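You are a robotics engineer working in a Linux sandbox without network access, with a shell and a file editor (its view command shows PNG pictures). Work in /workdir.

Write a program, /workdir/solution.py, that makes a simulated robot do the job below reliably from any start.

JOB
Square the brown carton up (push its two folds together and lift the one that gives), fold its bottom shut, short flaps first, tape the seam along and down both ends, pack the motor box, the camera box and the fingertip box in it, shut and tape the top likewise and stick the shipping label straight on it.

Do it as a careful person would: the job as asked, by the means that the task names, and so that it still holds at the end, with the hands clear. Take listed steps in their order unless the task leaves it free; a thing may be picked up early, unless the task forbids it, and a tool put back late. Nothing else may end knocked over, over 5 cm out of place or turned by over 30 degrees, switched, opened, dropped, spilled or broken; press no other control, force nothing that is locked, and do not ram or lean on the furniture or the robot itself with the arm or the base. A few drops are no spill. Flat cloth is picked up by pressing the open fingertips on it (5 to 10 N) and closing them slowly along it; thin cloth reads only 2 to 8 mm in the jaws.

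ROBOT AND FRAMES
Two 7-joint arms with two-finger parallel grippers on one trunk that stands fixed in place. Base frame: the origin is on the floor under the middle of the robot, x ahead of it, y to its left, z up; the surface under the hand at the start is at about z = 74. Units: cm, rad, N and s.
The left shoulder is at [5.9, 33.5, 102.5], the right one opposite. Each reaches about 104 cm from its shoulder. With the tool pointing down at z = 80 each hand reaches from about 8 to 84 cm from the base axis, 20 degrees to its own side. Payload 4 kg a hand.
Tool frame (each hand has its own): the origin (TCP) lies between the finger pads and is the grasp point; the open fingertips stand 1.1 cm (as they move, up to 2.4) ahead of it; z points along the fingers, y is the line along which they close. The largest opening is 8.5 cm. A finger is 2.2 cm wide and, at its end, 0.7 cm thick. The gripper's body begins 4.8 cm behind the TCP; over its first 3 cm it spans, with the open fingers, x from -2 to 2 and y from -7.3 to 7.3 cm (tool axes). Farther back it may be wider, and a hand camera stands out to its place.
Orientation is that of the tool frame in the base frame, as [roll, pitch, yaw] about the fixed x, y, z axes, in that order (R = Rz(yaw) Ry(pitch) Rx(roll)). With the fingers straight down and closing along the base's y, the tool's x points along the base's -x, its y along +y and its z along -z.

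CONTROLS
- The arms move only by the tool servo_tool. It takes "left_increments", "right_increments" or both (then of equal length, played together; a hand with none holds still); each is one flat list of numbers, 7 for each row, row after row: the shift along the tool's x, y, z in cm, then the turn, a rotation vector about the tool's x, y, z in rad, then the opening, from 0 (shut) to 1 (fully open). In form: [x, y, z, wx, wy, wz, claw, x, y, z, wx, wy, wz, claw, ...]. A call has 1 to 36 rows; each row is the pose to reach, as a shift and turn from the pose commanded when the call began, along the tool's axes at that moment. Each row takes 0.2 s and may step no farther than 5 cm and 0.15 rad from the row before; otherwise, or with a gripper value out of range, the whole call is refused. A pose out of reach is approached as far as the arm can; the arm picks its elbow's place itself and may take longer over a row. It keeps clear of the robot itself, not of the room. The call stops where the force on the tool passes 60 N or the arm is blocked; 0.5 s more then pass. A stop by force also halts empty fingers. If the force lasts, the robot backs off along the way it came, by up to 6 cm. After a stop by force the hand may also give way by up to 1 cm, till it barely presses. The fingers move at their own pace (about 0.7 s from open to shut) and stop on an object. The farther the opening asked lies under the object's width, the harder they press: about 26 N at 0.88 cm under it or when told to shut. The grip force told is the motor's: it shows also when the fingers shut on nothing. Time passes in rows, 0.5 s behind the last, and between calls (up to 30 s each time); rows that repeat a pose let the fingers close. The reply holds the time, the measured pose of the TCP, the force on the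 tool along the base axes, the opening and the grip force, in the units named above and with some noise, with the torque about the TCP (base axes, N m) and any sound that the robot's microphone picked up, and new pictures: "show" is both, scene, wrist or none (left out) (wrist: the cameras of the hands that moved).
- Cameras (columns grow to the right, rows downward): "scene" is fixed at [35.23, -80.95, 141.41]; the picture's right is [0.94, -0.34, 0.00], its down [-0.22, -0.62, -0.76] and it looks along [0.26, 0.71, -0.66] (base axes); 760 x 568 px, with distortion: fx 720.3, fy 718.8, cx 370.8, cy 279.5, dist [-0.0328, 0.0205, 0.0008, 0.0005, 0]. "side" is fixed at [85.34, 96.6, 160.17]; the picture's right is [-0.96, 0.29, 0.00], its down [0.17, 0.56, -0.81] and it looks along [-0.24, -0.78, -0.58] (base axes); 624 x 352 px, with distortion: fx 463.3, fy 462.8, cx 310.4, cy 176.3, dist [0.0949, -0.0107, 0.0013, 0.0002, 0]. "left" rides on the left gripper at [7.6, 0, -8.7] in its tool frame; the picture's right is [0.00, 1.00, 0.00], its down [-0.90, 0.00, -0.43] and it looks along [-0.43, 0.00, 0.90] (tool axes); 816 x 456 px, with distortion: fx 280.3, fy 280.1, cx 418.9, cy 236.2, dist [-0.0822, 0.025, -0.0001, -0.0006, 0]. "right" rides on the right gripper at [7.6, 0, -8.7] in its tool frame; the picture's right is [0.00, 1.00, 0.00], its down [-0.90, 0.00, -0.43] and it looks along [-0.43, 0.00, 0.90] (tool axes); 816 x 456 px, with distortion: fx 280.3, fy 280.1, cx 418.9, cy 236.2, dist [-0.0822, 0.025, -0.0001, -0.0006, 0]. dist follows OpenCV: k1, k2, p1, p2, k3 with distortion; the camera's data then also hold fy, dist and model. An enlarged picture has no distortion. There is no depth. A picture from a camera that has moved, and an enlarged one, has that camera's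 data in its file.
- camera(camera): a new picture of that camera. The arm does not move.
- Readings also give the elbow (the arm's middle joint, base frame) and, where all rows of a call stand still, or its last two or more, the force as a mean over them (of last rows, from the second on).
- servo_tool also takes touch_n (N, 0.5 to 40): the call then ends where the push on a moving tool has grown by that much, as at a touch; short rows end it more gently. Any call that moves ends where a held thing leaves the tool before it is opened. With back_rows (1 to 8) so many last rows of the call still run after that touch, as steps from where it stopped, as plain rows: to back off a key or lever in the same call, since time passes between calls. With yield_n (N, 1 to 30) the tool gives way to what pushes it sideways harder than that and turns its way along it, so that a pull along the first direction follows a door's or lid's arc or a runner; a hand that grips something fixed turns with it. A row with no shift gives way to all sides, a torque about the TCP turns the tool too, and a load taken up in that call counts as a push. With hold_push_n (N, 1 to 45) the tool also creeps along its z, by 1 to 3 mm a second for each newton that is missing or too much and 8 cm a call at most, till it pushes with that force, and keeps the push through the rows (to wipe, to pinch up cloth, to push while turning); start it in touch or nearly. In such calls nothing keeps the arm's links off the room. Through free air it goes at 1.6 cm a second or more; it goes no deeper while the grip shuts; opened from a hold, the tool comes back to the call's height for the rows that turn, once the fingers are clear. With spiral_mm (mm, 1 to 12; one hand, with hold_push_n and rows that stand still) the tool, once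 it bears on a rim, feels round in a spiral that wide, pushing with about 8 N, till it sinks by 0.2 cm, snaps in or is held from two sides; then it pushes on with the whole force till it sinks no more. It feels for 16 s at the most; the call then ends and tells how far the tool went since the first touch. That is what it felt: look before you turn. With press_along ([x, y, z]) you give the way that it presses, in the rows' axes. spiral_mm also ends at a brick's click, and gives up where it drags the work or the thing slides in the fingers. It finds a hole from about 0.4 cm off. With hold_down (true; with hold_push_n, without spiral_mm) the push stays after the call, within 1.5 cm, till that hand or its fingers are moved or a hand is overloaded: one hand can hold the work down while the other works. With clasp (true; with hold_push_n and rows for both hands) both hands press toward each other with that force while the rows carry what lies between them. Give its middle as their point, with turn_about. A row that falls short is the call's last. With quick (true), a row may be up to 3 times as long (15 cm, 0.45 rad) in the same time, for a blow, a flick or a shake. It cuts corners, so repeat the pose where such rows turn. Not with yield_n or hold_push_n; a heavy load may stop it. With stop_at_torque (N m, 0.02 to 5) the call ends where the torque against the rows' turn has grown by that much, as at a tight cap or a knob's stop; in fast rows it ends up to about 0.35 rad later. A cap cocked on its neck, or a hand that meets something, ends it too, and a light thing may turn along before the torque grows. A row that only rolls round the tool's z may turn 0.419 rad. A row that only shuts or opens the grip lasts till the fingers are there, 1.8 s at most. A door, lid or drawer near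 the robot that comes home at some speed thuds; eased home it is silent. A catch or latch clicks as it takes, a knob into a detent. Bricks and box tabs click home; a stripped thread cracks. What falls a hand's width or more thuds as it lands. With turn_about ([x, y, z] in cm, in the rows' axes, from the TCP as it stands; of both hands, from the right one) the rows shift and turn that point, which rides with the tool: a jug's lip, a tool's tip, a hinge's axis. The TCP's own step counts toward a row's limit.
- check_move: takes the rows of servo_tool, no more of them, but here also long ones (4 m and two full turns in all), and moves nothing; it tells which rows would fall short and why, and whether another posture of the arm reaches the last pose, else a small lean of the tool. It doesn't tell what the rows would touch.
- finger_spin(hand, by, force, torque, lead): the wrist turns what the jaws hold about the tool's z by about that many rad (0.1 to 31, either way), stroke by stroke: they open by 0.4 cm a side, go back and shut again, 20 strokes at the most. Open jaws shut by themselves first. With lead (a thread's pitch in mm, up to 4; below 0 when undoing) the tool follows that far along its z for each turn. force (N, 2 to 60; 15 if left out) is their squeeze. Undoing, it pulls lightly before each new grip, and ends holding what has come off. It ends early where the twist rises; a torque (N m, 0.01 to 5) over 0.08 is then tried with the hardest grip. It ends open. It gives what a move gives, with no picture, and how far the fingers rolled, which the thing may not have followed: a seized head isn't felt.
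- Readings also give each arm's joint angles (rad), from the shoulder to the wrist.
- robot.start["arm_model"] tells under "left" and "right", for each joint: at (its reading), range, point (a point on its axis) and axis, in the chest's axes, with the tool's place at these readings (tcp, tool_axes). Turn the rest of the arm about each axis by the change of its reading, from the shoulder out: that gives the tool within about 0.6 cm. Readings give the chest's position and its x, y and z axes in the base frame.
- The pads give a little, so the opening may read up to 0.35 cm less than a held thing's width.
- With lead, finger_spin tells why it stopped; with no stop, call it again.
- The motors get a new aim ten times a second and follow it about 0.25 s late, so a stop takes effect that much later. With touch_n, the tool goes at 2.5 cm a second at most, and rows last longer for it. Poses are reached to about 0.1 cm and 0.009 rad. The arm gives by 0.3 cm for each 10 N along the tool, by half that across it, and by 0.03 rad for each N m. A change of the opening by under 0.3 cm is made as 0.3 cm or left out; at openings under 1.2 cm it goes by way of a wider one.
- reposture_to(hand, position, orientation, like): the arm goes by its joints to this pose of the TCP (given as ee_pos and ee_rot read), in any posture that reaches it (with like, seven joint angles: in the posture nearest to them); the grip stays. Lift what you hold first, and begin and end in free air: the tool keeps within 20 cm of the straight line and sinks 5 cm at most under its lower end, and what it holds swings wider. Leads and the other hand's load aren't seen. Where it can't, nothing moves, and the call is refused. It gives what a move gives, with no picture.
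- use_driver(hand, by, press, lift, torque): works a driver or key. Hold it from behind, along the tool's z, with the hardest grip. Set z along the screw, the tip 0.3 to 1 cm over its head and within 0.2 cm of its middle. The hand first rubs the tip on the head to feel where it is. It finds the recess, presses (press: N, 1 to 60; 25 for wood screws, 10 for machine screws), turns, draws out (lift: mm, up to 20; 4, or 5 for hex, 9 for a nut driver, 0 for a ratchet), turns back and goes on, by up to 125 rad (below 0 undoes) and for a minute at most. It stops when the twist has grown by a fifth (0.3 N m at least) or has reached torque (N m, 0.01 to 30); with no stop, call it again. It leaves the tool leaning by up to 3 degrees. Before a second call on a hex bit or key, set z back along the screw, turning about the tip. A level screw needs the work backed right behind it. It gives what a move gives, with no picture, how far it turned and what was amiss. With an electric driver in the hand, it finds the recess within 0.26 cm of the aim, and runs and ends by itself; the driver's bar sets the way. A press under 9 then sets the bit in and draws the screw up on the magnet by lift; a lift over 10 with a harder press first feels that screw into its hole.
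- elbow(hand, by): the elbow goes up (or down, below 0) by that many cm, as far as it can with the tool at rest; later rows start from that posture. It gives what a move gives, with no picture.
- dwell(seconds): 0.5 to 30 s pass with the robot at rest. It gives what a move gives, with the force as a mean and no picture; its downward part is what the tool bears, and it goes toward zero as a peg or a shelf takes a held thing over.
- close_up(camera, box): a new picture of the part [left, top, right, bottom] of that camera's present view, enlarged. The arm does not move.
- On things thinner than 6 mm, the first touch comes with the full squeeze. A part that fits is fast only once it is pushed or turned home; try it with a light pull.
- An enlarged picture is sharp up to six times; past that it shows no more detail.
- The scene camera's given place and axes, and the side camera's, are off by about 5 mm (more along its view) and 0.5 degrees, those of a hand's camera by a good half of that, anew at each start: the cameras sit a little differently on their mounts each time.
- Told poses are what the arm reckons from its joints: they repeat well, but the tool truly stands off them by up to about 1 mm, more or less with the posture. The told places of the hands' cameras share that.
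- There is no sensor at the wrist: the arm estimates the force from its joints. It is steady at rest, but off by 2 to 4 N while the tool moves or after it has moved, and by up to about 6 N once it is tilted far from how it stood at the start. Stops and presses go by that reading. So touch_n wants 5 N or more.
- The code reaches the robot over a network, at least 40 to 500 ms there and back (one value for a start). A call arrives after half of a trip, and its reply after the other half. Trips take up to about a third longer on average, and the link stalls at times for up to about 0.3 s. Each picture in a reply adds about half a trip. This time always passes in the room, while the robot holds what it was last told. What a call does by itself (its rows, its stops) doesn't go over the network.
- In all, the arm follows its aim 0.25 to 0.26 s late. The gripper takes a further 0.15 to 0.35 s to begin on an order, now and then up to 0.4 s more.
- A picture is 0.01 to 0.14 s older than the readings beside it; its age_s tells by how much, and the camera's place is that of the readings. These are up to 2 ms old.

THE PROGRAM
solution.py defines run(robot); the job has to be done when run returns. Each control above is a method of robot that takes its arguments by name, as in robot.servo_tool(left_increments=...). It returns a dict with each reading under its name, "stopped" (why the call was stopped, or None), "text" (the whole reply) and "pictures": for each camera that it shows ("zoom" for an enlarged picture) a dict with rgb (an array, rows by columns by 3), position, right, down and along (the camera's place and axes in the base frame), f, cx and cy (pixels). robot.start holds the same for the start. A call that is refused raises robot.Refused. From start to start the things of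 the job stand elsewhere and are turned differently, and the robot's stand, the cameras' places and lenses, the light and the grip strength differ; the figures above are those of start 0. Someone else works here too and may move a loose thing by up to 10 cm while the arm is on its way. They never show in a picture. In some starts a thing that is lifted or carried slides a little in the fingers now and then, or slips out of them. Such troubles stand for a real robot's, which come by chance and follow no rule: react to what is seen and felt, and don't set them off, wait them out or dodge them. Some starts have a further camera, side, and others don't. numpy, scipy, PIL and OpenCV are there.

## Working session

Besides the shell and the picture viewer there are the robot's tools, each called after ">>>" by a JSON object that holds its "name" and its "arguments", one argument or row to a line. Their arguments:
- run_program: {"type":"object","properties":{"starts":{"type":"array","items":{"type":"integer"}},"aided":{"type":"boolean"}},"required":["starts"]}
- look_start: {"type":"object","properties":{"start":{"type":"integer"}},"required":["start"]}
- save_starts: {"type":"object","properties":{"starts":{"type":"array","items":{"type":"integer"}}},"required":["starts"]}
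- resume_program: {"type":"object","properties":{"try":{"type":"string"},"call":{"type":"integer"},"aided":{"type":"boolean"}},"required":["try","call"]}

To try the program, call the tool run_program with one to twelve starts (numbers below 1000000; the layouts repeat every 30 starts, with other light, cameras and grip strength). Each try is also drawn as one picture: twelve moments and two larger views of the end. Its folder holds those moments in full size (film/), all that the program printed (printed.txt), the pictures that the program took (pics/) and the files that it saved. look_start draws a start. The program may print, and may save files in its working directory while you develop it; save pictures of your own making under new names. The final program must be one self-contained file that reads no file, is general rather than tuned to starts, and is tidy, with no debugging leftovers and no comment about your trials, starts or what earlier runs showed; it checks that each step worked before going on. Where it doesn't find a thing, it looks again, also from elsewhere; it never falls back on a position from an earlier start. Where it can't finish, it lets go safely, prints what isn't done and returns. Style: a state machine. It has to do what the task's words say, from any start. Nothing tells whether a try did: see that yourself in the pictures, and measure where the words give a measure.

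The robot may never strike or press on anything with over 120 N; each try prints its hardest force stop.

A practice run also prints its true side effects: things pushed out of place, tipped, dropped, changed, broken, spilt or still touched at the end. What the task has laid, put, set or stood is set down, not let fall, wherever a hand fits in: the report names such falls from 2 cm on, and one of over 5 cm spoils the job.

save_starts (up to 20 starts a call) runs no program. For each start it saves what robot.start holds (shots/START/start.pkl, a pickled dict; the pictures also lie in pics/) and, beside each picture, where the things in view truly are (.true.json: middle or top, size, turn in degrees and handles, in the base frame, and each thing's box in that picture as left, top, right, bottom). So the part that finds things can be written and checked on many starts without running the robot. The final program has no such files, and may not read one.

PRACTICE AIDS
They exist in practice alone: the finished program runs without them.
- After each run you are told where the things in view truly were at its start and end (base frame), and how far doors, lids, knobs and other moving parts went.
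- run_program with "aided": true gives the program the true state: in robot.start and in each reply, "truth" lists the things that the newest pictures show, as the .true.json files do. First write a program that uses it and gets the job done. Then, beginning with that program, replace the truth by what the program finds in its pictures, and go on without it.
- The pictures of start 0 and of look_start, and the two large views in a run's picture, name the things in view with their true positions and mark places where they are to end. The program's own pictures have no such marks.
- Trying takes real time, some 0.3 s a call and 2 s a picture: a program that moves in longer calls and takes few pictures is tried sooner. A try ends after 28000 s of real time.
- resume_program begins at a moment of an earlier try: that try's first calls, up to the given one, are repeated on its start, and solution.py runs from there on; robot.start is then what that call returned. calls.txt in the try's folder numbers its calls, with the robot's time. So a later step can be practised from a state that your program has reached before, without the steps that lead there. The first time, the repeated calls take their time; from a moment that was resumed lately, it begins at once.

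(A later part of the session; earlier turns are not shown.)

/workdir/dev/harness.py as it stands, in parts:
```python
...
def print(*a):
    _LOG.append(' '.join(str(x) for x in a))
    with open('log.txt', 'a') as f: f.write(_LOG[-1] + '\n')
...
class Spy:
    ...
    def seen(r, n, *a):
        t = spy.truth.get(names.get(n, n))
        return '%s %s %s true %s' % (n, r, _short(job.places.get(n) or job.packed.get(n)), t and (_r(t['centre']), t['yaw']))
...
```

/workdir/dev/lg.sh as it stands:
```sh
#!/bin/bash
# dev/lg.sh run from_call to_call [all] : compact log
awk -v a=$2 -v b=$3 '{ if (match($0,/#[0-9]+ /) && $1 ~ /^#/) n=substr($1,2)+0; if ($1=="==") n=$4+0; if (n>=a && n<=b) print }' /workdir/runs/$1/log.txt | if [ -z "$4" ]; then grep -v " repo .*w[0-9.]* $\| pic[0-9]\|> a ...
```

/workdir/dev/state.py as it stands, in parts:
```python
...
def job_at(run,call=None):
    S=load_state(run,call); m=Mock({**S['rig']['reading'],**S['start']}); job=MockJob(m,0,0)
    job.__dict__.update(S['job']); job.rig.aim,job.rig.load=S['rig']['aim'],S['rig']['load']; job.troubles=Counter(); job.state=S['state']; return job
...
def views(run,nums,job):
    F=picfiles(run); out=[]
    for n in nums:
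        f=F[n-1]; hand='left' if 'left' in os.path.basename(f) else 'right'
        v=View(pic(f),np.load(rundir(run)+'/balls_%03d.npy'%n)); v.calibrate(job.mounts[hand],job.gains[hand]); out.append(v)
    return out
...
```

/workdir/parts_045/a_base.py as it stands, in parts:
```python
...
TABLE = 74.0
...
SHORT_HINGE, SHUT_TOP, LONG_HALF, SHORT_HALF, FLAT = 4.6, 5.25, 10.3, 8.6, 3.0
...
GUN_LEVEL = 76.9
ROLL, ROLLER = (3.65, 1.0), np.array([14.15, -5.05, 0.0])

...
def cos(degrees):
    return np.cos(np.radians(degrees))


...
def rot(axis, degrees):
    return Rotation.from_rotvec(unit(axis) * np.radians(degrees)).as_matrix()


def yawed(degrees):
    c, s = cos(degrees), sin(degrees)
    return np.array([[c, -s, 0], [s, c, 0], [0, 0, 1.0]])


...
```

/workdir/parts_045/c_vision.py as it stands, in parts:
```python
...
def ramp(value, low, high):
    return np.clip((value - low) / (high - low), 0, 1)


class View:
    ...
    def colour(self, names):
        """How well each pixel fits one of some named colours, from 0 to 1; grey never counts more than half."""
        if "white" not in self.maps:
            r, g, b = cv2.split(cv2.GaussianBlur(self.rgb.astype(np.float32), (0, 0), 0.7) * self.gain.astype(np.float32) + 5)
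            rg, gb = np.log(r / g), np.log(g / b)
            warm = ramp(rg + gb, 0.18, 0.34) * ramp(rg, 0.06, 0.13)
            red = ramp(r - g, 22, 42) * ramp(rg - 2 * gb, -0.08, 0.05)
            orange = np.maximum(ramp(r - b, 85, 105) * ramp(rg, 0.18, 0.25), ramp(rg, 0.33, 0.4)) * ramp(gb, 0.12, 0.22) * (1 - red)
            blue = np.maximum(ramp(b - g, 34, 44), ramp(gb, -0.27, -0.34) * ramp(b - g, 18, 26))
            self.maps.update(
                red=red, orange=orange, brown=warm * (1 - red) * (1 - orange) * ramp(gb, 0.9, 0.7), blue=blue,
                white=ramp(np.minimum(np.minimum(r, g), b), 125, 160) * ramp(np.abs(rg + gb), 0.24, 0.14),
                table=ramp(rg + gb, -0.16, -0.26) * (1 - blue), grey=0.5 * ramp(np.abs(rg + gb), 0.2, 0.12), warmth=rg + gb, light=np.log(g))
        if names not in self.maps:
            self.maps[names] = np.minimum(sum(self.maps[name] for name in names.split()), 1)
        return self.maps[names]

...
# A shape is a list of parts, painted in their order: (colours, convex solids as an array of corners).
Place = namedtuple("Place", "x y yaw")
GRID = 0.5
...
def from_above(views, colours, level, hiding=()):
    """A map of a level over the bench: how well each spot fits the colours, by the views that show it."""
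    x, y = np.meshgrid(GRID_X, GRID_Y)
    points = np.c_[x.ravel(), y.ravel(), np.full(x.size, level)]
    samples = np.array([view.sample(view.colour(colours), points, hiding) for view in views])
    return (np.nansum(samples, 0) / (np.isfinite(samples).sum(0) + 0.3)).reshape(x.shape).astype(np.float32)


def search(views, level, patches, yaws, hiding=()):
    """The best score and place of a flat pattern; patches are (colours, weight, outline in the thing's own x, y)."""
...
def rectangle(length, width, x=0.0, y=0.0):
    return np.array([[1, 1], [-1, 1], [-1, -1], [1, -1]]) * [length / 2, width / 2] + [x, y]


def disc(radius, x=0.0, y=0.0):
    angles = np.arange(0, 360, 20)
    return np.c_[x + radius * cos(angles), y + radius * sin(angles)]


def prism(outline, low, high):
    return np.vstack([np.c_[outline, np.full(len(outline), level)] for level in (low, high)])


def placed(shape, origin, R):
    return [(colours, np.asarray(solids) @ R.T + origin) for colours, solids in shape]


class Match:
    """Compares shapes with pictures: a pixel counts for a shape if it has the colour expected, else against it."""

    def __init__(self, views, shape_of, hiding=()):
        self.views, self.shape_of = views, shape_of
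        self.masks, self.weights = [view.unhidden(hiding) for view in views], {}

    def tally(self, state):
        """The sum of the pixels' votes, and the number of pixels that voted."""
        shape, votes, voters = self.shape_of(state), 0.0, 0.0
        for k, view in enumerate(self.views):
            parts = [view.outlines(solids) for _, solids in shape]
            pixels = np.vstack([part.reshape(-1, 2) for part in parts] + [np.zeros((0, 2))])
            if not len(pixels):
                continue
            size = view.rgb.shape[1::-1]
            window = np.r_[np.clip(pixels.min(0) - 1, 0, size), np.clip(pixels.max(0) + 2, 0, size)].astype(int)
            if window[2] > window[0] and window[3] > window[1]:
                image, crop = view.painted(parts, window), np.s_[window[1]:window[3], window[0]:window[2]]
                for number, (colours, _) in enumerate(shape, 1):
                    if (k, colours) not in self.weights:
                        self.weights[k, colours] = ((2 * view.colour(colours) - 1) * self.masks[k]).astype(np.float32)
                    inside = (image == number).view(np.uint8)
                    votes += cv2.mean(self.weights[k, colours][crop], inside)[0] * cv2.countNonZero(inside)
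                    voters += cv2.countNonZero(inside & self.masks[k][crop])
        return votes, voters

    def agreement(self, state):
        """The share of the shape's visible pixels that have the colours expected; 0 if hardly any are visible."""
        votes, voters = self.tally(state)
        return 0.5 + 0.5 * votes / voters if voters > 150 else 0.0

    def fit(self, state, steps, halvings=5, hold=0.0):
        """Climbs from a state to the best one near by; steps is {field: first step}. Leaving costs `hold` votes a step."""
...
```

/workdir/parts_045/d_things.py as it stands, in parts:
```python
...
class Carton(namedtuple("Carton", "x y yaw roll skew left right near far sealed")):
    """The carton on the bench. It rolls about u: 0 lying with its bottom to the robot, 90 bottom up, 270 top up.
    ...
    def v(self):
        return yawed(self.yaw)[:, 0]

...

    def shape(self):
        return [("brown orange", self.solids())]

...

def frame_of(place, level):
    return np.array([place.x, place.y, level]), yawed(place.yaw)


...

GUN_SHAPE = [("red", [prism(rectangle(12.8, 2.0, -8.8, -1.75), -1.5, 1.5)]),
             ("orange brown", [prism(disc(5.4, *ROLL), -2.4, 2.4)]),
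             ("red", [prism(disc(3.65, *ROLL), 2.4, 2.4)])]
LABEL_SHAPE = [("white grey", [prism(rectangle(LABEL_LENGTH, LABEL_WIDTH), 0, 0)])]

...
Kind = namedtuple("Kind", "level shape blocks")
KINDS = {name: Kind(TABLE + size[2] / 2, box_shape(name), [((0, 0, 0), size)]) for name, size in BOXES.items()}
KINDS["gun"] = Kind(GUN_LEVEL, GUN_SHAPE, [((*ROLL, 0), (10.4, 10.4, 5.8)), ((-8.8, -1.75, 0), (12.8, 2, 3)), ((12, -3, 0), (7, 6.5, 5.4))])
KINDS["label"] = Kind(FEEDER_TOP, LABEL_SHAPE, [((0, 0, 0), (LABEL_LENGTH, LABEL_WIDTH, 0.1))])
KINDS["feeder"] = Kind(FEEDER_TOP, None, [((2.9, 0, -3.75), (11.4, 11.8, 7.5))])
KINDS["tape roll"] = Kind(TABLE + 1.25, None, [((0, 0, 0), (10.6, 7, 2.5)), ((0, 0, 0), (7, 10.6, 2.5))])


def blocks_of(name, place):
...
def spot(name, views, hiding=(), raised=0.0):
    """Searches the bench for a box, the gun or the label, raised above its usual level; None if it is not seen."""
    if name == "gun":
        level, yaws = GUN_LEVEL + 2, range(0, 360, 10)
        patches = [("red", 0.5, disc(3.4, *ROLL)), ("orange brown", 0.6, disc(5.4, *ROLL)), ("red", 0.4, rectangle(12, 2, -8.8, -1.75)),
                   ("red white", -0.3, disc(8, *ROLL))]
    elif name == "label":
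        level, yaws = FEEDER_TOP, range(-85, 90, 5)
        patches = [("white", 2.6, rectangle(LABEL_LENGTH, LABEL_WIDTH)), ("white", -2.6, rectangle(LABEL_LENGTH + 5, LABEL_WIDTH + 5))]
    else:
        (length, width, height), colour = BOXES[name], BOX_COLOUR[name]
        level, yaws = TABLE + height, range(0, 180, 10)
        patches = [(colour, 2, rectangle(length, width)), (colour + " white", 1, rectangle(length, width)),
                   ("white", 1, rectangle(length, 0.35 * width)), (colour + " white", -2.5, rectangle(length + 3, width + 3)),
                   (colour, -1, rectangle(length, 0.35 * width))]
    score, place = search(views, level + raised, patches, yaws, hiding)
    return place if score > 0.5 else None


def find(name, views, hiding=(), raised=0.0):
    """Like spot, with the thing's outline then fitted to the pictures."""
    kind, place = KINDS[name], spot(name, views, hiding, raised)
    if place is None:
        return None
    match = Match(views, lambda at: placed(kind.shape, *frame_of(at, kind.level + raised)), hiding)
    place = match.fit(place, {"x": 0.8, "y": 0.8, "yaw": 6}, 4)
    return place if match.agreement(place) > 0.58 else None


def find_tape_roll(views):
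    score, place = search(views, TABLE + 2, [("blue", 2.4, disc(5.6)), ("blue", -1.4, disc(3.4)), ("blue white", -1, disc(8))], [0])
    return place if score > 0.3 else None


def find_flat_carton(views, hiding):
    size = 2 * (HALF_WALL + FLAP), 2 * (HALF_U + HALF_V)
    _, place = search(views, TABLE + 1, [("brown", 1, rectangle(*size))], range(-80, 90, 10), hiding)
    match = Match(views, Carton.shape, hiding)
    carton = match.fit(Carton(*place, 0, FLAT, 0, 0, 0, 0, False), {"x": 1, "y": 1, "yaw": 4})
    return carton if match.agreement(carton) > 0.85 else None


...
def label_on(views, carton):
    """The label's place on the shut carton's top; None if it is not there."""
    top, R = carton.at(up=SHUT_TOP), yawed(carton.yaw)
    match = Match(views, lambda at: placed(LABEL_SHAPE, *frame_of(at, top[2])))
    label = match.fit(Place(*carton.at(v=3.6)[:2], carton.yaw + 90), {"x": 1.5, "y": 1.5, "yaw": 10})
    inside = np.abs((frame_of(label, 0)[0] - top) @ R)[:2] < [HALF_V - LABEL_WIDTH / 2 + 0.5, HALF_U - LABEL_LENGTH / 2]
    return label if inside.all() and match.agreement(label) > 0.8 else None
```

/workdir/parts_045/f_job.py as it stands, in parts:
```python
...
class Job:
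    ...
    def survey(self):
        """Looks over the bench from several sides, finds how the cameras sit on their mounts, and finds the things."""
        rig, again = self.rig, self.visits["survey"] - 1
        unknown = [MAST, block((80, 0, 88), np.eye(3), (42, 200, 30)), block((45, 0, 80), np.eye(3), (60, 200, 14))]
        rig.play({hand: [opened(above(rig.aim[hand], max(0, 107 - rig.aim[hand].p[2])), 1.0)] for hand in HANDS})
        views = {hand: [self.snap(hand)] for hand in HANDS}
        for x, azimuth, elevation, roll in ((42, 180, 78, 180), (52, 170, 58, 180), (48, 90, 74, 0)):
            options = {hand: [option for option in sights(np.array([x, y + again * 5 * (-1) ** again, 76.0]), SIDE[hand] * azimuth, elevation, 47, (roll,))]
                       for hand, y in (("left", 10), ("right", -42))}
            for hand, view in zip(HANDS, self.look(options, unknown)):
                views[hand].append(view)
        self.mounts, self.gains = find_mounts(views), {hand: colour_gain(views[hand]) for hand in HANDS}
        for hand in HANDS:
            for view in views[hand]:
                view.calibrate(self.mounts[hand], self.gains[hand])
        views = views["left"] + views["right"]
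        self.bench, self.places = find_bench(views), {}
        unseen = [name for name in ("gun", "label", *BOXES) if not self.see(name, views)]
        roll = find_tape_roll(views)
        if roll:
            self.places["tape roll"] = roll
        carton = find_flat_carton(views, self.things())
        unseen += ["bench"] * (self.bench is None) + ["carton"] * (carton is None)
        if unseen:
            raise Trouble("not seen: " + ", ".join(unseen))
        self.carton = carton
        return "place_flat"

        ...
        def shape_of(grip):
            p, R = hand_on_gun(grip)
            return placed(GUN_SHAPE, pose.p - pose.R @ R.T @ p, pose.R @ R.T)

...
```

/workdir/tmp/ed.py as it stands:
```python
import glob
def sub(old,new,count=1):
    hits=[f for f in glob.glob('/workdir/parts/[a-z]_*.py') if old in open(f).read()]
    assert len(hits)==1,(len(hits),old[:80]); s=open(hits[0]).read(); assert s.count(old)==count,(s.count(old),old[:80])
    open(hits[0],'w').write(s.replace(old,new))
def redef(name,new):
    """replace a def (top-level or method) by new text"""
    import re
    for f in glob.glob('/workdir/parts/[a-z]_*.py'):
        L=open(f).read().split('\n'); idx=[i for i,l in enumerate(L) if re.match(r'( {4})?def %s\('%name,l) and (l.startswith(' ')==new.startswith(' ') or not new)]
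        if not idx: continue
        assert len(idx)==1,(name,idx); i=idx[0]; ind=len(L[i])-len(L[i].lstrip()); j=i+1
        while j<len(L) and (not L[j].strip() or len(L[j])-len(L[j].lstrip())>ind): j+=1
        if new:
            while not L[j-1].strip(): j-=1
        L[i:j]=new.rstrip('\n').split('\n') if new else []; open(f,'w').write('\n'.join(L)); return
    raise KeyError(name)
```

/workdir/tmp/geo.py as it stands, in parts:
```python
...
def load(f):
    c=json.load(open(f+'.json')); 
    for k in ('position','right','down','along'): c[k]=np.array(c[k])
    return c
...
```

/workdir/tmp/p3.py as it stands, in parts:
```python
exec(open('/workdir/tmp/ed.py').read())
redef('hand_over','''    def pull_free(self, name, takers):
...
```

```bash
cd /workdir; ls dev; cat dev/mock*.py | head -220
```

```text
elbow.py
exp_tape.py
fmap.py
harness.py
legs.py
lg.sh
load.py
mk2.sh
mock.py
state.py
survey.py
watches.py
# kinematic mock: plans everything on a layout, believing every step
exec(open('/workdir/dev/load.py').read())
import traceback
class Refused(Exception): pass
class Mock:
    Refused=Refused
    def __init__(s,start):
        s.start=start; s.arms={h:Arm(start['arm_model'][h],np.array(start['chest position']),np.array(start['chest axes'])) for h in HANDS}
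        s.q={h:np.array(start[h+'_joint angles']) for h in HANDS}; s.w={h:8.5 for h in HANDS}; s.cmd={h:s.fk(h) for h in HANDS}; s.t=0; s.calls=0; s.job=None; s.least=(99,)
    def fk(s,h):
        p,R,_,_=s.arms[h].forward(s.q[h][None]); return p[0],R[0]
    def reply(s):
        r={'stopped':None,'text':'','clock':s.t}; s.calls+=1
        for h in HANDS:
            p,R=s.fk(h); r.update({h+'_ee_pos':p,h+'_ee_rot':Rotation.from_matrix(R).as_euler('xyz'),h+'_force':np.zeros(3),h+'_gripper_width':s.w[h],h+'_joint angles':s.q[h]})
        return r
    def servo_tool(s,left_increments=None,right_increments=None,**k):
        for h,inc in (('left',left_increments),('right',right_increments)):
            if inc is None: continue
            rows=np.array(inc).reshape(-1,7); p0,R0=s.cmd[h]; assert len(rows)<=36
            if np.linalg.norm(np.diff(np.vstack([np.zeros(3),rows[:,:3]]),axis=0),axis=1).max()>5: raise Refused('step')
            for r in rows:
                p,R=p0+R0@r[:3],R0@Rotation.from_rotvec(r[3:6]).as_matrix()
                s.q[h]=s.arms[h].solve(p[None],R[None],s.q[h][None],2)[0][0]
            s.q[h]=s.arms[h].solve(p[None],R[None],s.q[h][None],2)[0][0]
            s.cmd[h]=p,R; s.w[h]=max(r[6]*8.5,s.job.jaw(h))
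        s.t+=.8+.2*len(rows); return s.reply()
    def dwell(s,seconds): s.t+=seconds; return s.reply()
    def reposture_to(s,hand,position,orientation,like):
        s.t+=1.3+np.abs(np.array(like)-s.q[hand]).max()/.45; s.q[hand]=np.array(like); s.cmd[hand]=s.fk(hand); return s.reply()
def layout(s):
    T=truth(s); P={}
    mt=next((T['masking tape']['centre'] for _ in [0] if 'masking tape' in T),None)
    if mt is None:
        mt={0:(63.5,32),1:(48.5,22),5:(48.5,27),14:(58.5,22),23:(68.5,22),19:(53.5,32)}[s%30]
    for n in BOXES: P[n]=Place(*T[n]['centre'][:2],T[n]['yaw'])
    L=T['shipping label']; P['label']=P['feeder']=Place(*L['centre'][:2],L['yaw']+90)
    P['gun']=Place(mt[0]-7.6,mt[1]-86.6,10); P['tape roll']=Place(*mt[:2],0)
    C=T['brown carton']; yaw=C['yaw']+90; c=np.array(C['centre'])-yawed(yaw)[:,1]*9.1
    return P,Carton(c[0],c[1],yaw,0,FLAT,0,0,0,0,False),mt
class MockJob(Job):
    def __init__(s,robot,seed,verbose):
        super().__init__(robot); s.seed=seed; robot.job=s; s.log=[]; s.verbose=verbose; s.state=None; s.want=None
    def jaw(s,h):
        n=s.held.get(h) or (s.want if s.want and s.want[0]==h else (0,None))[1]
        return {None:0,'gun':2,'label':.04,**{k:v[1] for k,v in BOXES.items()}}[n]
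    def survey(s):
        global from_above,search
        s.places,s.carton,mt=layout(s.seed); g=s.places['gun']; rg=np.random.default_rng(s.seed)
        front=g.x-22; leaflet=Place(g.x+19.3+(0 if s.seed<30 else rg.uniform(0,5)),g.y+31.6+(0 if s.seed<30 else rg.uniform(-8,8)),0)
        while s.carton.gaps([s.carton[:3]],bench_of(front,leaflet).blocks)[0][0]<.3: leaflet=leaflet._replace(x=leaflet.x+.5)
        s.bench=bench_of(front,leaflet)
        s.rig.play({h:[above(s.rig.aim[h],max(0,107-s.rig.aim[h].p[2]))] for h in HANDS})
        return 'place_flat'
    def snap(s,*a,**k): return None
    def watch(s,*g,**k):
        s.look({h:sights(s.carton.centre,s.carton.yaw+SIDE[h]*105,52,42) for h in HANDS if h not in s.held}); return []
    def confirm(s,*h): pass
    def see(s,n,v): return True
    def measure_grip(s): return True
    def bear(s,*a): return 0
    def lies_inside(s,n,v): s.packed[n]=s.places.pop(n); return True
    def pick(s,h,n,*a):
        s.want=(h,n); super().pick(h,n,*a); s.want=None
    def fetch_gun(s):
        s.want=('right','gun'); r=super().fetch_gun(); s.want=None; return r
    def take_label(s):
        s.want=('left','label'); r=super().take_label(); s.want=None; return r
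if __name__=='__main__': tape_shows=lambda *a:True; short_flap_angle=lambda *a:95
if __name__=="__main__": as_tape_tells=lambda v,c:c
if __name__=='__main__': label_on=lambda v,c:Place(0,0,c.yaw+90)
def instrument(job):
    begin=job.rig.begin; travel=job.rig.travel
    def tr(hand,plan,blocks):
        if len(plan.path)>1:
            st=[f.name for f in traceback.extract_stack() if f.name in Job.__dict__ and f.name not in('run','start','carry','pick')]
            job.log.append('%s.%s%d:%.1f'%(st[-1],hand[0],plan.index,plan.cost))
        return travel(hand,plan,blocks)
    job.rig.travel=tr
    st=job.station
    def station(roll,*w):
        n=len(_N); c=st(roll,*w); job.log.append('@%d(%.0f,%.0f,%.0f)%s'%(roll,c.x,c.y,c.yaw,[round(float(x)) if x<99 else 99 for x in _N[n:]])); return c
    job.station=station
_N=[]; _co=cost_of
def cost_of(*p):
    _N.append(_co(*p)); return _N[-1]
_rate=Rig.rate
def rate_why(rig,hand,options,blocks,load=NO_LOAD,beside=None,tried=24):
    P=_rate(rig,hand,options,blocks,load,beside,tried)
    who=[f.name for f in traceback.extract_stack() if f.name in Job.__dict__][-1:]
    W=os.environ.get('WHY')
    if W and who and who[0] in W.split(',') and (not P or P[0].cost>float(os.environ.get('WLIM',5))):
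        arm=rig.arms[hand]; dense=[path[:1]+[pose for a,b in zip(path,path[1:]) for pose in between(a,b,3)] for _,path in options]
        p,R,op=(np.array([[pose[f] for pose in path] for path in dense],float) for f in range(3))
        index,Q=arm.follow(p,R,np.arange(len(options)),rig.posture(hand))
        reach=np.linalg.norm(p-R[...,2]*31-arm.shoulder,axis=-1)
        if not len(index): print('   why',who,hand,'no IK; reach',reach.min(1).max().round(),reach.max(1).min().round()); return P
        B=arm.balls(Q,op[index],load); g=rig.room(hand,B,blocks); gb=np.min([gap_to_balls(B[:,k],beside) for k in range(0,B.shape[1],3)],0)-.3 if beside is not None else np.full(len(g),99)
        k=(crowding(np.minimum(g.min(1),gb),3)+arm.strain(Q).max(1)).argmin(); st=g[k].argmin()
        G=np.array([gap_to_blocks(B[k,st][:,None],[b]) for b in blocks]); bi,ba=np.unravel_index(G.argmin(),G.shape)
        print('   why',who,hand,'cost',P and round(P[0].cost,1),'opt',index[k],'gap %.1f step %.1f'%(g[k,st],st/3),'block %.1f'%G.min(),blocks[bi].centre.round(),(2*blocks[bi].half).round(),'ball',ba,B[k,st,ba].round(),'beside %.1f strain %.1f'%(gb[k],arm.strain(Q[k]).max()),'reach %.0f-%.0f'%(reach[index[k]].min(),reach[index[k]].max()), Q[k][arm.strain(Q[k]).argmax()].round(1))
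    return P
Rig.rate=rate_why
_pair=Rig.pair
def pair_why(plans):
    try: return _pair(plans)
    except Trouble: b=None
    who=[f.name for f in traceback.extract_stack() if f.name in Job.__dict__][-1:]
    if b is None and who[0] in os.environ.get('WHY','').split(',') and all(plans.values()):
        g,l,r=max(((gap_to_balls(l.balls,r.balls).min(),l,r) for l,r in product(*(varied(plans[h]) for h in HANDS))),key=lambda t:t[0])
        k=gap_to_balls(l.balls,r.balls).argmin(); d=np.linalg.norm(l.balls[k,:,None,:3]-r.balls[k,None,:,:3],axis=-1)-l.balls[k,:,None,3]-r.balls[k,None,:,3]
        i,j=np.unravel_index(d.argmin(),d.shape); print('   pair',who,'gap %.1f step %.1f'%(g,k/3),'opts',l.index,r.index,'costs %.1f %.1f'%(l.cost,r.cost),'balls',i,j,l.balls[k,i].round())
    raise Trouble('pair')
Rig.pair=staticmethod(pair_why)
if __name__=='__main__':
    lim=float(os.environ.get('LIM',0))
    for seed in map(int,sys.argv[1:]):
        t=time.time(); m=Mock(start_of(seed%30)); job=MockJob(m,seed,0); instrument(job); print('==',seed,end=' ')
        job.troubles=type('T',(Counter,),{'__missing__':lambda s,k:9})()
        if os.environ.get('STOP'): setattr(job,os.environ['STOP'],lambda:None)
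        job.run()
        print('  ',' '.join(l for l in job.log if l[0]=='@' or float(l.split(':')[1])>lim)); print('   sim %.0f s, %d calls, cpu %.0f'%(m.t,m.calls,time.time()-t),flush=True)
```

```bash
cd /workdir; dev/lg.sh 045_start23 128 142 all; echo; dev/lg.sh 045_start24 494 510 all; grep -h "left the tool" runs/04[45]_*/log.txt | grep -v "release\|carry\|tape:\|lay_label\|set_down\|fold_top" | cut -c1-220 | head
```

```text
  #128 328s fetch_gun:6 repo r[55.6,-67.2,94.4] F[-3,-1,1] w4.25 
  #129 329s fetch_gun:6 S r[55.7,-67.2,94.3] F[-0,-1,1] w5.95 
  #130 330s fetch_gun:7 S r[55.8,-67.2,82.4] F[-1,-2,2] w5.95 
  #131 pic40 right
  > agreement 0.96 Place(61 -64.6 9.6)
  > see gun True Place(61 -64.6 9.6) true ([60.9,-64.6,76.9],10)
  #132 333s fetch_gun:10 S r[55.7,-67.3,77.4] F[-1,-1,1] w5.95 
  #133 335s fetch_gun:11 S r[55.7,-67.3,77.4] F[-1,-0,2] w2.21 
  #134 337s fetch_gun:16 S r[55.6,-67.3,99.5] F[-0,-1,2] w0.00 heard: thud STOP row 8 (right hand): the held thing left the tool; the commanded pose is now the measured one
== tape  call 134  t 337  cpu 53
  #135 pic41 right
  > measure_grip False Grip(-5.8 0.5 45)
== return_gun  call 135  t 337  cpu 53
  #136 pic42 right
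  > measure_grip False Grip(-5.8 0.5 45)
== fetch_gun  call 136  t 337  cpu 53
  #137 340s look_for:5 repo r[50.1,-68.6,96.5] F[-0,0,2] w0.00 
  #138 pic43 right
  > agreement 0.46 Place(62.7 -71.3 355.2)
  > see gun False Place(61 -64.6 9.6) true ([61.6,-72,78.6],3)
  #139 344s look_for:5 repo r[48.2,-73.1,107.6] F[-0,2,1] w0.00 
  #140 pic44 right
  > agreement 0.51 Place(62 -69.5 8.6)
  > see gun False Place(61 -64.6 9.6) true ([61.6,-72,78.6],3)
  #141 350s look_for:5 repo r[43.1,-64.1,106.3] F[1,-2,1] w0.00 
  #142 pic45 right
  > agreement 0.51 Place(63.2 -72.4 349)
  > see gun False Place(61 -64.6 9.6) true ([61.6,-72,78.6],3)
fetch_gun: the gun is not seen

  #494 1153s tape:44 S r[42.6,-2.3,96.3] F[0,-2,-5] w2.21 
  #495 1155s tape:45 S l[50.4,-32.4,97.4] F[2,-3,3] w8.48 
  #496 1158s tape:46 repo l[63.3,13.8,106.9] F[2,-4,3] w8.48 
  #497 1160s tape:46 repo l[42,46.1,112] F[1,-3,2] w8.48 
  #498 1162s tape:47 S r[43,-4.2,108.6] F[-0,-1,-6] w2.21 
== return_gun  call 498  t 1162  cpu 119
  #499 pic104 right
  > agreement 0.43 Grip(-5.7 0.9 14.8)
  > agreement 0.46 Grip(-5.7 0.9 19.8)
  > agreement 0.51 Grip(-5.7 0.9 24.8)
  > agreement 0.55 Grip(-5.7 0.9 29.8)
  > agreement 0.61 Grip(-5.7 0.9 34.8)
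  > agreement 0.70 Grip(-5.7 0.9 39.8)
  > agreement 0.75 Grip(-5.7 0.9 44.8)
  > agreement 0.66 Grip(-5.7 0.9 49.8)
  > agreement 0.60 Grip(-5.7 0.9 54.8)
  > agreement 0.55 Grip(-5.7 0.9 59.8)
  > agreement 0.49 Grip(-5.7 0.9 64.8)
  > agreement 0.42 Grip(-5.7 0.9 69.8)
  > agreement 0.35 Grip(-5.7 0.9 74.8)
  > agreement 0.32 Grip(-5.7 0.9 79.8)
  > agreement 0.26 Grip(-5.7 0.9 84.8)
  > agreement 0.21 Grip(-5.7 0.9 89.8)
  > measure_grip True Grip(-6.5 1.1 44.8)
  > plan right #0 cost 0.4
  #500 1165s return_gun:6 repo r[41,-3.2,105] F[-0,-0,-4] w2.21 
  #501 1168s return_gun:6 repo r[37.6,-16.1,94.4] F[0,-0,-3] w2.21 
  #502 1172s return_gun:6 repo r[44.6,-67.2,95] F[1,-0,1] w0.00 heard: thud STOP stopped (right hand): the held thing left the tool; the commanded pose is now the measured one
return_gun: stopped (right hand): the held thing left the tool; the commanded pose is now the measured one
  #503 1174s back_off:8 S r[43.1,-67.4,110.5] F[0,-1,-1] w0.00 
== return_gun  call 503  t 1174  cpu 119
  #504 pic105 right
  > measure_grip False Grip(-6.5 1.1 44.8)
== fetch_gun  call 504  t 1174  cpu 119
  #505 1176s look_for:5 repo r[39.9,-68.4,96.4] F[-0,-2,2] w0.00 
  #506 pic106 right
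  > see gun False Place(50.7 -64.5 8.5) true ([42.2,-70.9,76.7],73)
  #507 1181s look_for:5 repo r[43.9,-71,109.9] F[-0,-1,0] w0.00 
  #508 pic107 right
  > see gun False Place(50.7 -64.5 8.5) true ([42.2,-70.9,76.7],73)
  #509 1192s look_for:5 repo r[39.3,-60.4,109] F[-1,-1,-0] w0.00 
  #510 pic108 right
  > see gun False Place(50.7 -64.5 8.5) true ([42.2,-70.9,76.7],73)
fetch_gun: the gun is not seen
== fetch_gun  call 510  t 1192  cpu 121
turn: stopped in row 3 (left hand): the held thing left the tool; the commanded pose is now the measured one
  #134 337s fetch_gun:16 S r[55.6, -67.3, 99.5] F[-0.0, -1.0, 2.0] w0.00 heard: thud STOP stopped in row 8 (right hand): the held thing left the tool; the commanded pose is now the measured one
  #502 1172s return_gun:6 repo r[44.6, -67.2, 95.0] F[1.0, -0.0, 1.0] w0.00 heard: thud STOP stopped (right hand): the held thing left the tool; the commanded pose is now the measured one
return_gun: stopped (right hand): the held thing left the tool; the commanded pose is now the measured one
  #298 725s pick:12 S r[34.6, 16.7, 90.7] F[-0.0, 1.0, -1.0] w2.16 STOP stopped in row 5 (right hand): the held thing left the tool; the commanded pose is now the measured one
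```

```bash
cd /workdir; cat > tmp/g2.py <<'EOF'
exec(open('/workdir/dev/state.py').read())
job=job_at('045_start24'); V=views('045_start24',[106,108],job)
job2=job_at('045_start23'); V+=views('045_start23',[43,45],job2)
ims=[v.rgb[:,:,::-1] for v in V]
cv2.imwrite('tmp/v.png',np.vstack([np.hstack(ims[:2]),np.hstack(ims[2:])]))
EOF
python3 tmp/g2.py
```

```text
(no output)
```

View /workdir/tmp/v.png

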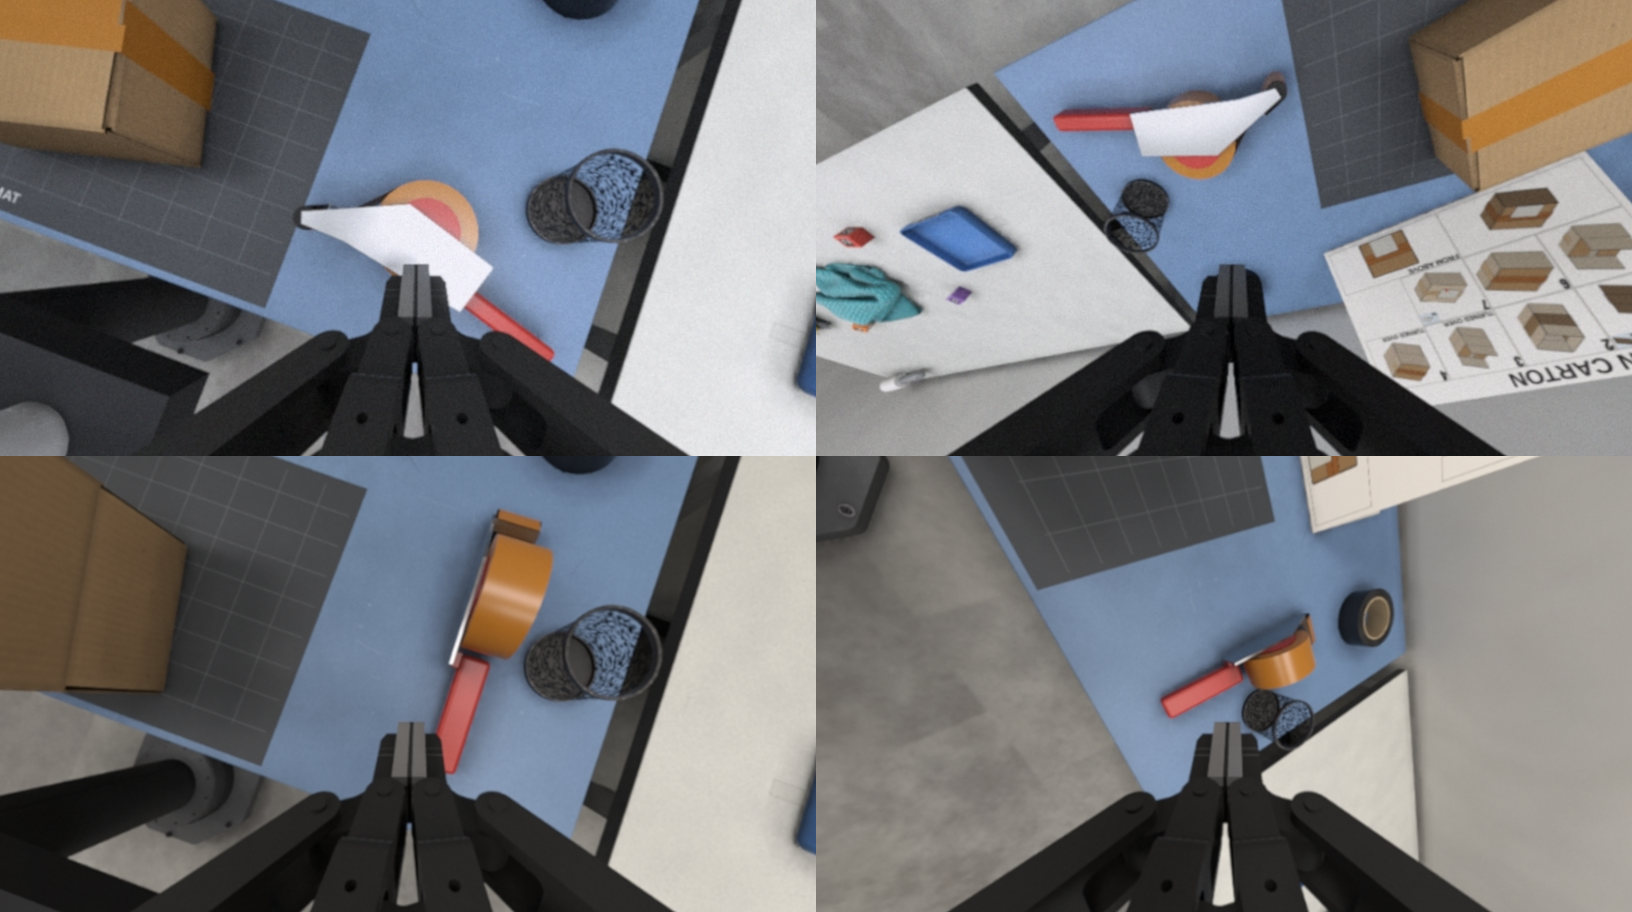

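```bash
cd /workdir; f=$(grep -l "#298 725s pick:12" runs/04[45]_*/log.txt); echo $f; r=$(basename $(dirname $f)); dev/lg.sh $r 288 325; grep -l "^turn: stopped in row 3" runs/04[45]_*/log.txt; grep -h "thud" runs/04[45]_*/log.txt | cut -c1-160 | head -20
```

```text
runs/045_start4/log.txt
  > plan right #1 cost 0.4
  #292 717s pick:2 S r[34.7,16.5,90.7] F[-0,1,-1] w5.88 
  #293 718s pick:3 S r[34.6,16.5,83.7] F[-1,0,-0] w5.88 
  > see fingertip box True Place(34.6 16.7 -3) true ([34.8,16.7,75.5],-3)
  #295 719s pick:6 S r[34.6,16.8,80.7] F[0,-0,-0] w5.88 
  #296 722s pick:7 S r[34.6,16.7,76.7] F[0,-0,1] w5.88 
  #297 723s pick:8 S r[34.6,16.7,76.7] F[0,-0,1] w4.00 
  #298 725s pick:12 S r[34.6,16.7,90.7] F[-0,1,-1] w2.16 STOP row 5 (right hand): the held thing left the tool; the commanded pose is now the measured one
== stow  call 298  t 725  cpu 104
== pack  call 298  t 725  cpu 104
  > watch Carton(47.9 -12 17.8 -90 93 4.8 2.4 2.6 1.9 1) true ([48.1,-12,79.2],18,'bbf:90 btf:1 bw:90 fbf:90 ftf:1 lbf:90 ltf:-0 lw:90 rbf:91 rtf:0 rw:90')
  > see fingertip box True Place(33.7 15 -1.9) true ([33.8,15.3,75.5],-2)
  > plan right #1 cost 0.2
  #311 754s pick:2 S r[33.8,14.9,90.7] F[-0,-0,-2] w5.80 
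  #312 755s pick:3 S r[33.7,15,83.6] F[-0,0,-1] w5.85 
  > see fingertip box True Place(33.6 15.3 -1.5) true ([33.8,15.3,75.5],-2)
  #314 756s pick:6 S r[33.7,15.3,80.7] F[-1,-1,-0] w5.80 
  #315 758s pick:7 S r[33.6,15.3,76.7] F[-0,2,-2] w5.80 
  #316 760s pick:8 S r[33.7,15.2,76.7] F[-0,2,-2] w4.00 
  #317 762s pick:12 S r[33.6,15.3,90.7] F[-1,0,0] w4.00 
== stow  call 317  t 762  cpu 109
  > plan right #0 cost 2.4
  #323 773s set_down:3 S r[47,-15.7,78.6] F[0,1,-2] w4.00 
  #324 774s set_down:6 S r[47,-15.8,77.4] F[-0,0,-1] w4.00 STOP row 4 (right hand): the force on the tool changed by as much as was asked; the commanded pose now lies on the row's line,as far along as
  #325 776s set_down:9 S r[47,-15.8,77.4] F[-0,0,-1] w4.87 
runs/044_start3/log.txt
  #134 337s fetch_gun:16 S r[55.6, -67.3, 99.5] F[-0.0, -1.0, 2.0] w0.00 heard: thud STOP stopped in row 8 (right hand): the held thing left the tool; the comma
  #502 1172s return_gun:6 repo r[44.6, -67.2, 95.0] F[1.0, -0.0, 1.0] w0.00 heard: thud STOP stopped (right hand): the held thing left the tool; the commanded p
```

```bash
cd /workdir; cat dev/load.py; cat dev/survey.py; python3 - <<'EOF'
import json,glob
for f in sorted(glob.glob('/workdir/shots/23/pics/*.true.json'))[:4]:
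    T=json.load(open(f)); T=T if isinstance(T,list) else T.get('things',T)
    print(f.split('/')[-1],[(t['name'],t.get('centre'),t.get('size')) for t in T if 'carton' not in t['name']])
EOF
```

```text
import pickle,json,glob,re,sys,time,os
for f in sorted(glob.glob('/workdir/parts/[a-z]_*.py')): exec(compile(open(f).read(),f,'exec'))
sys.path.insert(0,'/workdir/tmp')
def pic(path):
    d=json.load(open(path[:-4]+'.json')); d['rgb']=cv2.imread(path)[:,:,::-1].copy(); return d
def start_of(s): return pickle.load(open(f'/workdir/shots/{s}/start.pkl','rb'))
def truth(s):
    T={}
    for f in glob.glob(f'/workdir/shots/{s%30}/pics/*.true.json'):
        for t in json.load(open(f))['things']: T[t['name']]=t
    return T
def survey037(s):
    class R_: start=start_of(s)
    rig=Rig(R_); d=f'/workdir/runs/037_start{s}'
    Q=[np.array(re.findall(r'\[(.*?)\]',l)[1].split(),float) for l in open(d+'/printed.txt') if l.startswith(('left','right'))]
    B=[np.vstack([rig.balls(h) for h in HANDS])]+[np.vstack([rig.arms['left'].balls(Q[k],1.),rig.arms['right'].balls(Q[k+1],1.)]) for k in (0,2)]
    return {h:[View(pic(p),b) for p,b in zip(sorted(glob.glob(d+f'/pics/*_{h}.png')),B)] for h in HANDS}
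import pickle
CAMERA = np.array([7.6, 0, -8.7])
def looking(target, azimuth, elevation, distance, upright=1):
    out = yawed(azimuth) @ X
    back = out * cos(elevation) + Z * sin(elevation)
    R = aimed(-back, (Z * cos(elevation) - out * sin(elevation)) * upright) @ rot(Y, 12)
    return Pose(target + back * distance - R @ CAMERA, R, 1.0)
def run(robot):
    rig=Rig(robot); out=[]
    blocks=[block([80,0,88],np.eye(3),[42,200,30]),block([40,0,80],np.eye(3),[60,200,14])]
    def balls(): return np.vstack([rig.balls(h) for h in HANDS])
    for h in HANDS: out.append((h,robot.start['pictures'][h],balls()))
    rig.play({h:[shifted(rig.aim[h],Z*max(0,108-rig.aim[h].p[2]))] for h in HANDS})
    for az,el,up in ((180,68,-1),(90,72,1),(180,82,1)):
        opts={h:[(0,[looking(np.array([50,y,76.]),az*SIDE[h],el,46,up)])] for h,y in (('left',10),('right',-38))}
        plans=rig.plan_both(opts,blocks); rig.begin(plans,blocks,settle=False)
        for h in HANDS:
            print(h,np.round(plans[h].postures[0],2),np.round(rig.posture(h),2),np.round(rig.pose(h).p-plans[h].path[0].p,2),rig.reading['clock'])
            r=rig.note(robot.camera(camera=h)); out.append((h,r['pictures'][h],balls()))
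    print([k for k in r])
    pickle.dump(out,open('views.pkl','wb'))
000_left.true.json [('motor box', [48.2, -2.7, 76.0], [8.0, 4.5, 4.0]), ('camera box', [46.5, 7.4, 75.7], [6.5, 5.0, 3.5]), ('fingertip box', [58.0, -3.4, 75.5], [9.0, 4.0, 3.0]), ('shipping label', [69.1, 2.2, 81.5], [9.1, 11.4, 0.0]), ('red tape gun', [60.9, -64.6, 76.9], [30.7, 12.5, 5.8])]
000_right.true.json [('motor box', [48.2, -2.7, 76.0], [8.0, 4.5, 4.0]), ('camera box', [46.5, 7.4, 75.7], [6.5, 5.0, 3.5]), ('fingertip box', [58.0, -3.4, 75.5], [9.0, 4.0, 3.0]), ('shipping label', [69.1, 2.2, 81.5], [9.1, 11.4, 0.0]), ('red tape gun', [60.9, -64.6, 76.9], [30.7, 12.5, 5.8])]
000_scene.true.json [('motor box', [48.2, -2.7, 76.0], [8.0, 4.5, 4.0]), ('camera box', [46.5, 7.4, 75.7], [6.5, 5.0, 3.5]), ('fingertip box', [58.0, -3.4, 75.5], [9.0, 4.0, 3.0]), ('shipping label', [69.1, 2.2, 81.5], [9.1, 11.4, 0.0]), ('red tape gun', [60.9, -64.6, 76.9], [30.7, 12.5, 5.8])]
000_side.true.json [('motor box', [48.2, -2.7, 76.0], [8.0, 4.5, 4.0]), ('camera box', [46.5, 7.4, 75.7], [6.5, 5.0, 3.5]), ('fingertip box', [58.0, -3.4, 75.5], [9.0, 4.0, 3.0]), ('shipping label', [69.1, 2.2, 81.5], [9.1, 11.4, 0.0]), ('red tape gun', [60.9, -64.6, 76.9], [30.7, 12.5, 5.8])]
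```

```bash
cd /workdir; cat > tmp/e46a.py <<'EOF'
exec(open('/workdir/tmp/ed.py').read())
# ---- vision
sub('''Place = namedtuple("Place", "x y yaw")''','''Place = namedtuple("Place", "x y yaw up pitch roll", defaults=(0.0, 0.0, 0.0))''')
sub('''grey=0.5 * ramp(np.abs(rg + gb), 0.2, 0.12), warmth=rg + gb, light=np.log(g))''',
    '''grey=0.5 * ramp(np.abs(rg + gb), 0.2, 0.12), dark=ramp(g, 100, 65),
                warmth=rg + gb, light=np.log(g))''')
sub('''    """Compares shapes with pictures: a pixel counts for a shape if it has the colour expected, else against it."""
''','''    """Compares shapes with pictures: a pixel counts for a shape if it has the colour expected, else against it.

    shape_of gives the shape for a state as it shows to an eye at some place.
    """
''')
sub('''        shape, votes, voters = self.shape_of(state), 0.0, 0.0
        for k, view in enumerate(self.views):
''','''        votes, voters = 0.0, 0.0
        for k, view in enumerate(self.views):
            shape = self.shape_of(state, view.position)
''')
sub('''    def shape(self):
''','''    def shape(self, _eye):
''')
redef('frame_of','''def frame_of(place, level):
    return np.array([place.x, place.y, level + place.up]), yawed(place.yaw) @ rot(Y, place.pitch) @ rot(X, place.roll)
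''')
sub('''LABEL_SHAPE = [(''','''GUN_BACK = GUN_SHAPE[:2] + [("red", [prism(disc(3.65, *ROLL), -2.4, -2.4)]),
                            ("white grey", [prism([(-3.8, 2.2), (6.7, 2.2), (14.9, -4.7), (14.2, -5.8), (-3.8, -3.3)], -2.85, -2.85)])]
# The ways in which the gun can come to rest: its rise, pitch and roll.
GUN_RESTS = [(0, 0, 0), (-0.2, -3, 180), (1.7, -7, 90), (2, -22, -90), (6, 50, -90)]
LABEL_SHAPE = [(''')
sub('''("red", [prism(rectangle(12.8, 2.0, -8.8, -1.75), -1.5, 1.5)])''','''("red", [prism(rectangle(12.8, 2.0, *HANDLE[:2]), -1.5, 1.5)])''')
sub('''((-8.8, -1.75, 0), (12.8, 2, 3)), ((12, -3, 0), (7, 6.5, 5.4))])''','''((12, -3, 0), (7, 6.5, 5.4)), (HANDLE, (12.8, 2, 3))])''')
sub('''rectangle(12, 2, -8.8, -1.75)''','''rectangle(12, 2, *HANDLE[:2])''')
sub('''ROLL, ROLLER = (3.65, 1.0), np.array([14.15, -5.05, 0.0])''','''ROLL, ROLLER, HANDLE = (3.65, 1.0), np.array([14.15, -5.05, 0.0]), np.array([-8.8, -1.75, 0.0])''')
sub('''((0, 0, 0), (7, 10.6, 2.5))])
''','''((0, 0, 0), (7, 10.6, 2.5))])
KINDS["pen pot"] = Kind(TABLE + 5, None, [((0, 0, 0), (8.6, 6, 10)), ((0, 0, 0), (6, 8.6, 10))])
''')
sub('''lambda at: placed(kind.shape,''','''lambda at, _: placed(kind.shape,''')
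sub('''lambda at: placed(LABEL_SHAPE,''','''lambda at, _: placed(LABEL_SHAPE,''')
sub('''Carton(*place, 0, FLAT''','''Carton(*place[:3], 0, FLAT''')
redef('find_tape_roll','''def gun_shape(origin, R, eye):
    return placed(GUN_SHAPE if (eye - origin) @ R[:, 2] > 0 else GUN_BACK, origin, R)


def find_fallen_gun(views, hiding, heights):
    """The gun's place, on whichever side it lies, at one of some heights over the bench; None if it is not seen."""
    match, guesses = Match(views, lambda at, eye: gun_shape(*frame_of(at, GUN_LEVEL), eye), hiding), []
    for height, (up, pitch, roll) in product(heights, GUN_RESTS):
        origin, R = frame_of(Place(0, 0, 0, height + up, pitch, roll), GUN_LEVEL)
        patches = [("red", weight, rectangle(12 * cos(pitch), width)) for weight, width in ((1, 2.4), (-1, 7))]
        _, bar = search(views, origin[2] + R[2] @ HANDLE + 1, patches, range(0, 180, 10), hiding)
        for yaw in (bar.yaw, bar.yaw + 180):
            x, y, _ = [bar.x, bar.y, 0] - yawed(yaw) @ R @ HANDLE
            guesses.append(match.fit(Place(x, y, yaw, height + up, pitch, roll), {"x": 1.5, "y": 1.5, "yaw": 6}, 1))
    fits = [match.fit(guess, {"x": 1, "y": 1, "yaw": 5, "up": 1, "pitch": 6, "roll": 10}, 4, hold=60 * len(views))
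            for guess in sorted(guesses, key=match.tally)[-3:]]
    place = max(fits, key=match.tally)
    return place if match.agreement(place) > 0.7 else None


def lies_flat(gun):
    return abs(gun.up) < 1.2 and abs(gun.pitch) < 7 and abs(gun.roll) < 12


def find_bystanders(views):
    """The places of those things on the bench that have no part in the job, as far as they are seen."""
    found = {"tape roll": search(views, TABLE + 2, [("blue", 2.4, disc(5.6)), ("blue", -1.4, disc(3.4)), ("blue white", -1, disc(8))], [0]),
             "pen pot": search(views, TABLE + 1, [("dark", 1, disc(3.8)), ("table", 1, disc(9)), ("table dark", -1.2, disc(9)), ("table", 0.5, disc(14))], [0])}
    return {name: place for name, (score, place) in found.items() if score > 0.3}
''')
sub('''        roll = find_tape_roll(views)
        if roll:
            self.places["tape roll"] = roll
''','''        self.places.update(find_bystanders(views))
''')
EOF
python3 tmp/e46a.py
cat > tmp/g3.py <<'EOF'
exec(open('/workdir/dev/state.py').read())
ims=[]
for run in ['045_start23','045_start24','045_start1','045_start9']:
    job=job_at(run,30); V=views(run,range(1,9),job)
    g=job.places['gun']
    d=from_above(V,'dark',TABLE+1); t=from_above(V,'table',TABLE+1)
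    im=(np.dstack([t,d*0,d])*255).astype(np.uint8)[:140]
    ims.append(cv2.resize(im,None,fx=2.3,fy=2.3)); print(run,np.round(g[:3],1),find_bystanders(V))
cv2.imwrite('tmp/v.png',np.hstack(ims))
EOF
python3 tmp/g3.py
```

```text
045_start23 [ 61.  -64.5   9.8] {'tape roll': Place(x=np.float64(68.5), y=np.float64(22.0), yaw=0.0, up=0.0, pitch=0.0, roll=0.0), 'pen pot': Place(x=np.float64(89.0), y=np.float64(-73.0), yaw=0.0, up=0.0, pitch=0.0, roll=0.0)}
045_start24 [ 50.8 -64.5   9.6] {'tape roll': Place(x=np.float64(59.0), y=np.float64(22.0), yaw=0.0, up=0.0, pitch=0.0, roll=0.0), 'pen pot': Place(x=np.float64(79.0), y=np.float64(-72.5), yaw=0.0, up=0.0, pitch=0.0, roll=0.0)}
045_start1 [ 40.8 -64.7   9.6] {'tape roll': Place(x=np.float64(48.5), y=np.float64(22.0), yaw=0.0, up=0.0, pitch=0.0, roll=0.0), 'pen pot': Place(x=np.float64(69.0), y=np.float64(-73.0), yaw=0.0, up=0.0, pitch=0.0, roll=0.0)}
045_start9 [ 60.9 -49.8   9.2] {'tape roll': Place(x=np.float64(68.5), y=np.float64(37.0), yaw=0.0, up=0.0, pitch=0.0, roll=0.0), 'pen pot': Place(x=np.float64(88.5), y=np.float64(-59.0), yaw=0.0, up=0.0, pitch=0.0, roll=0.0)}
```

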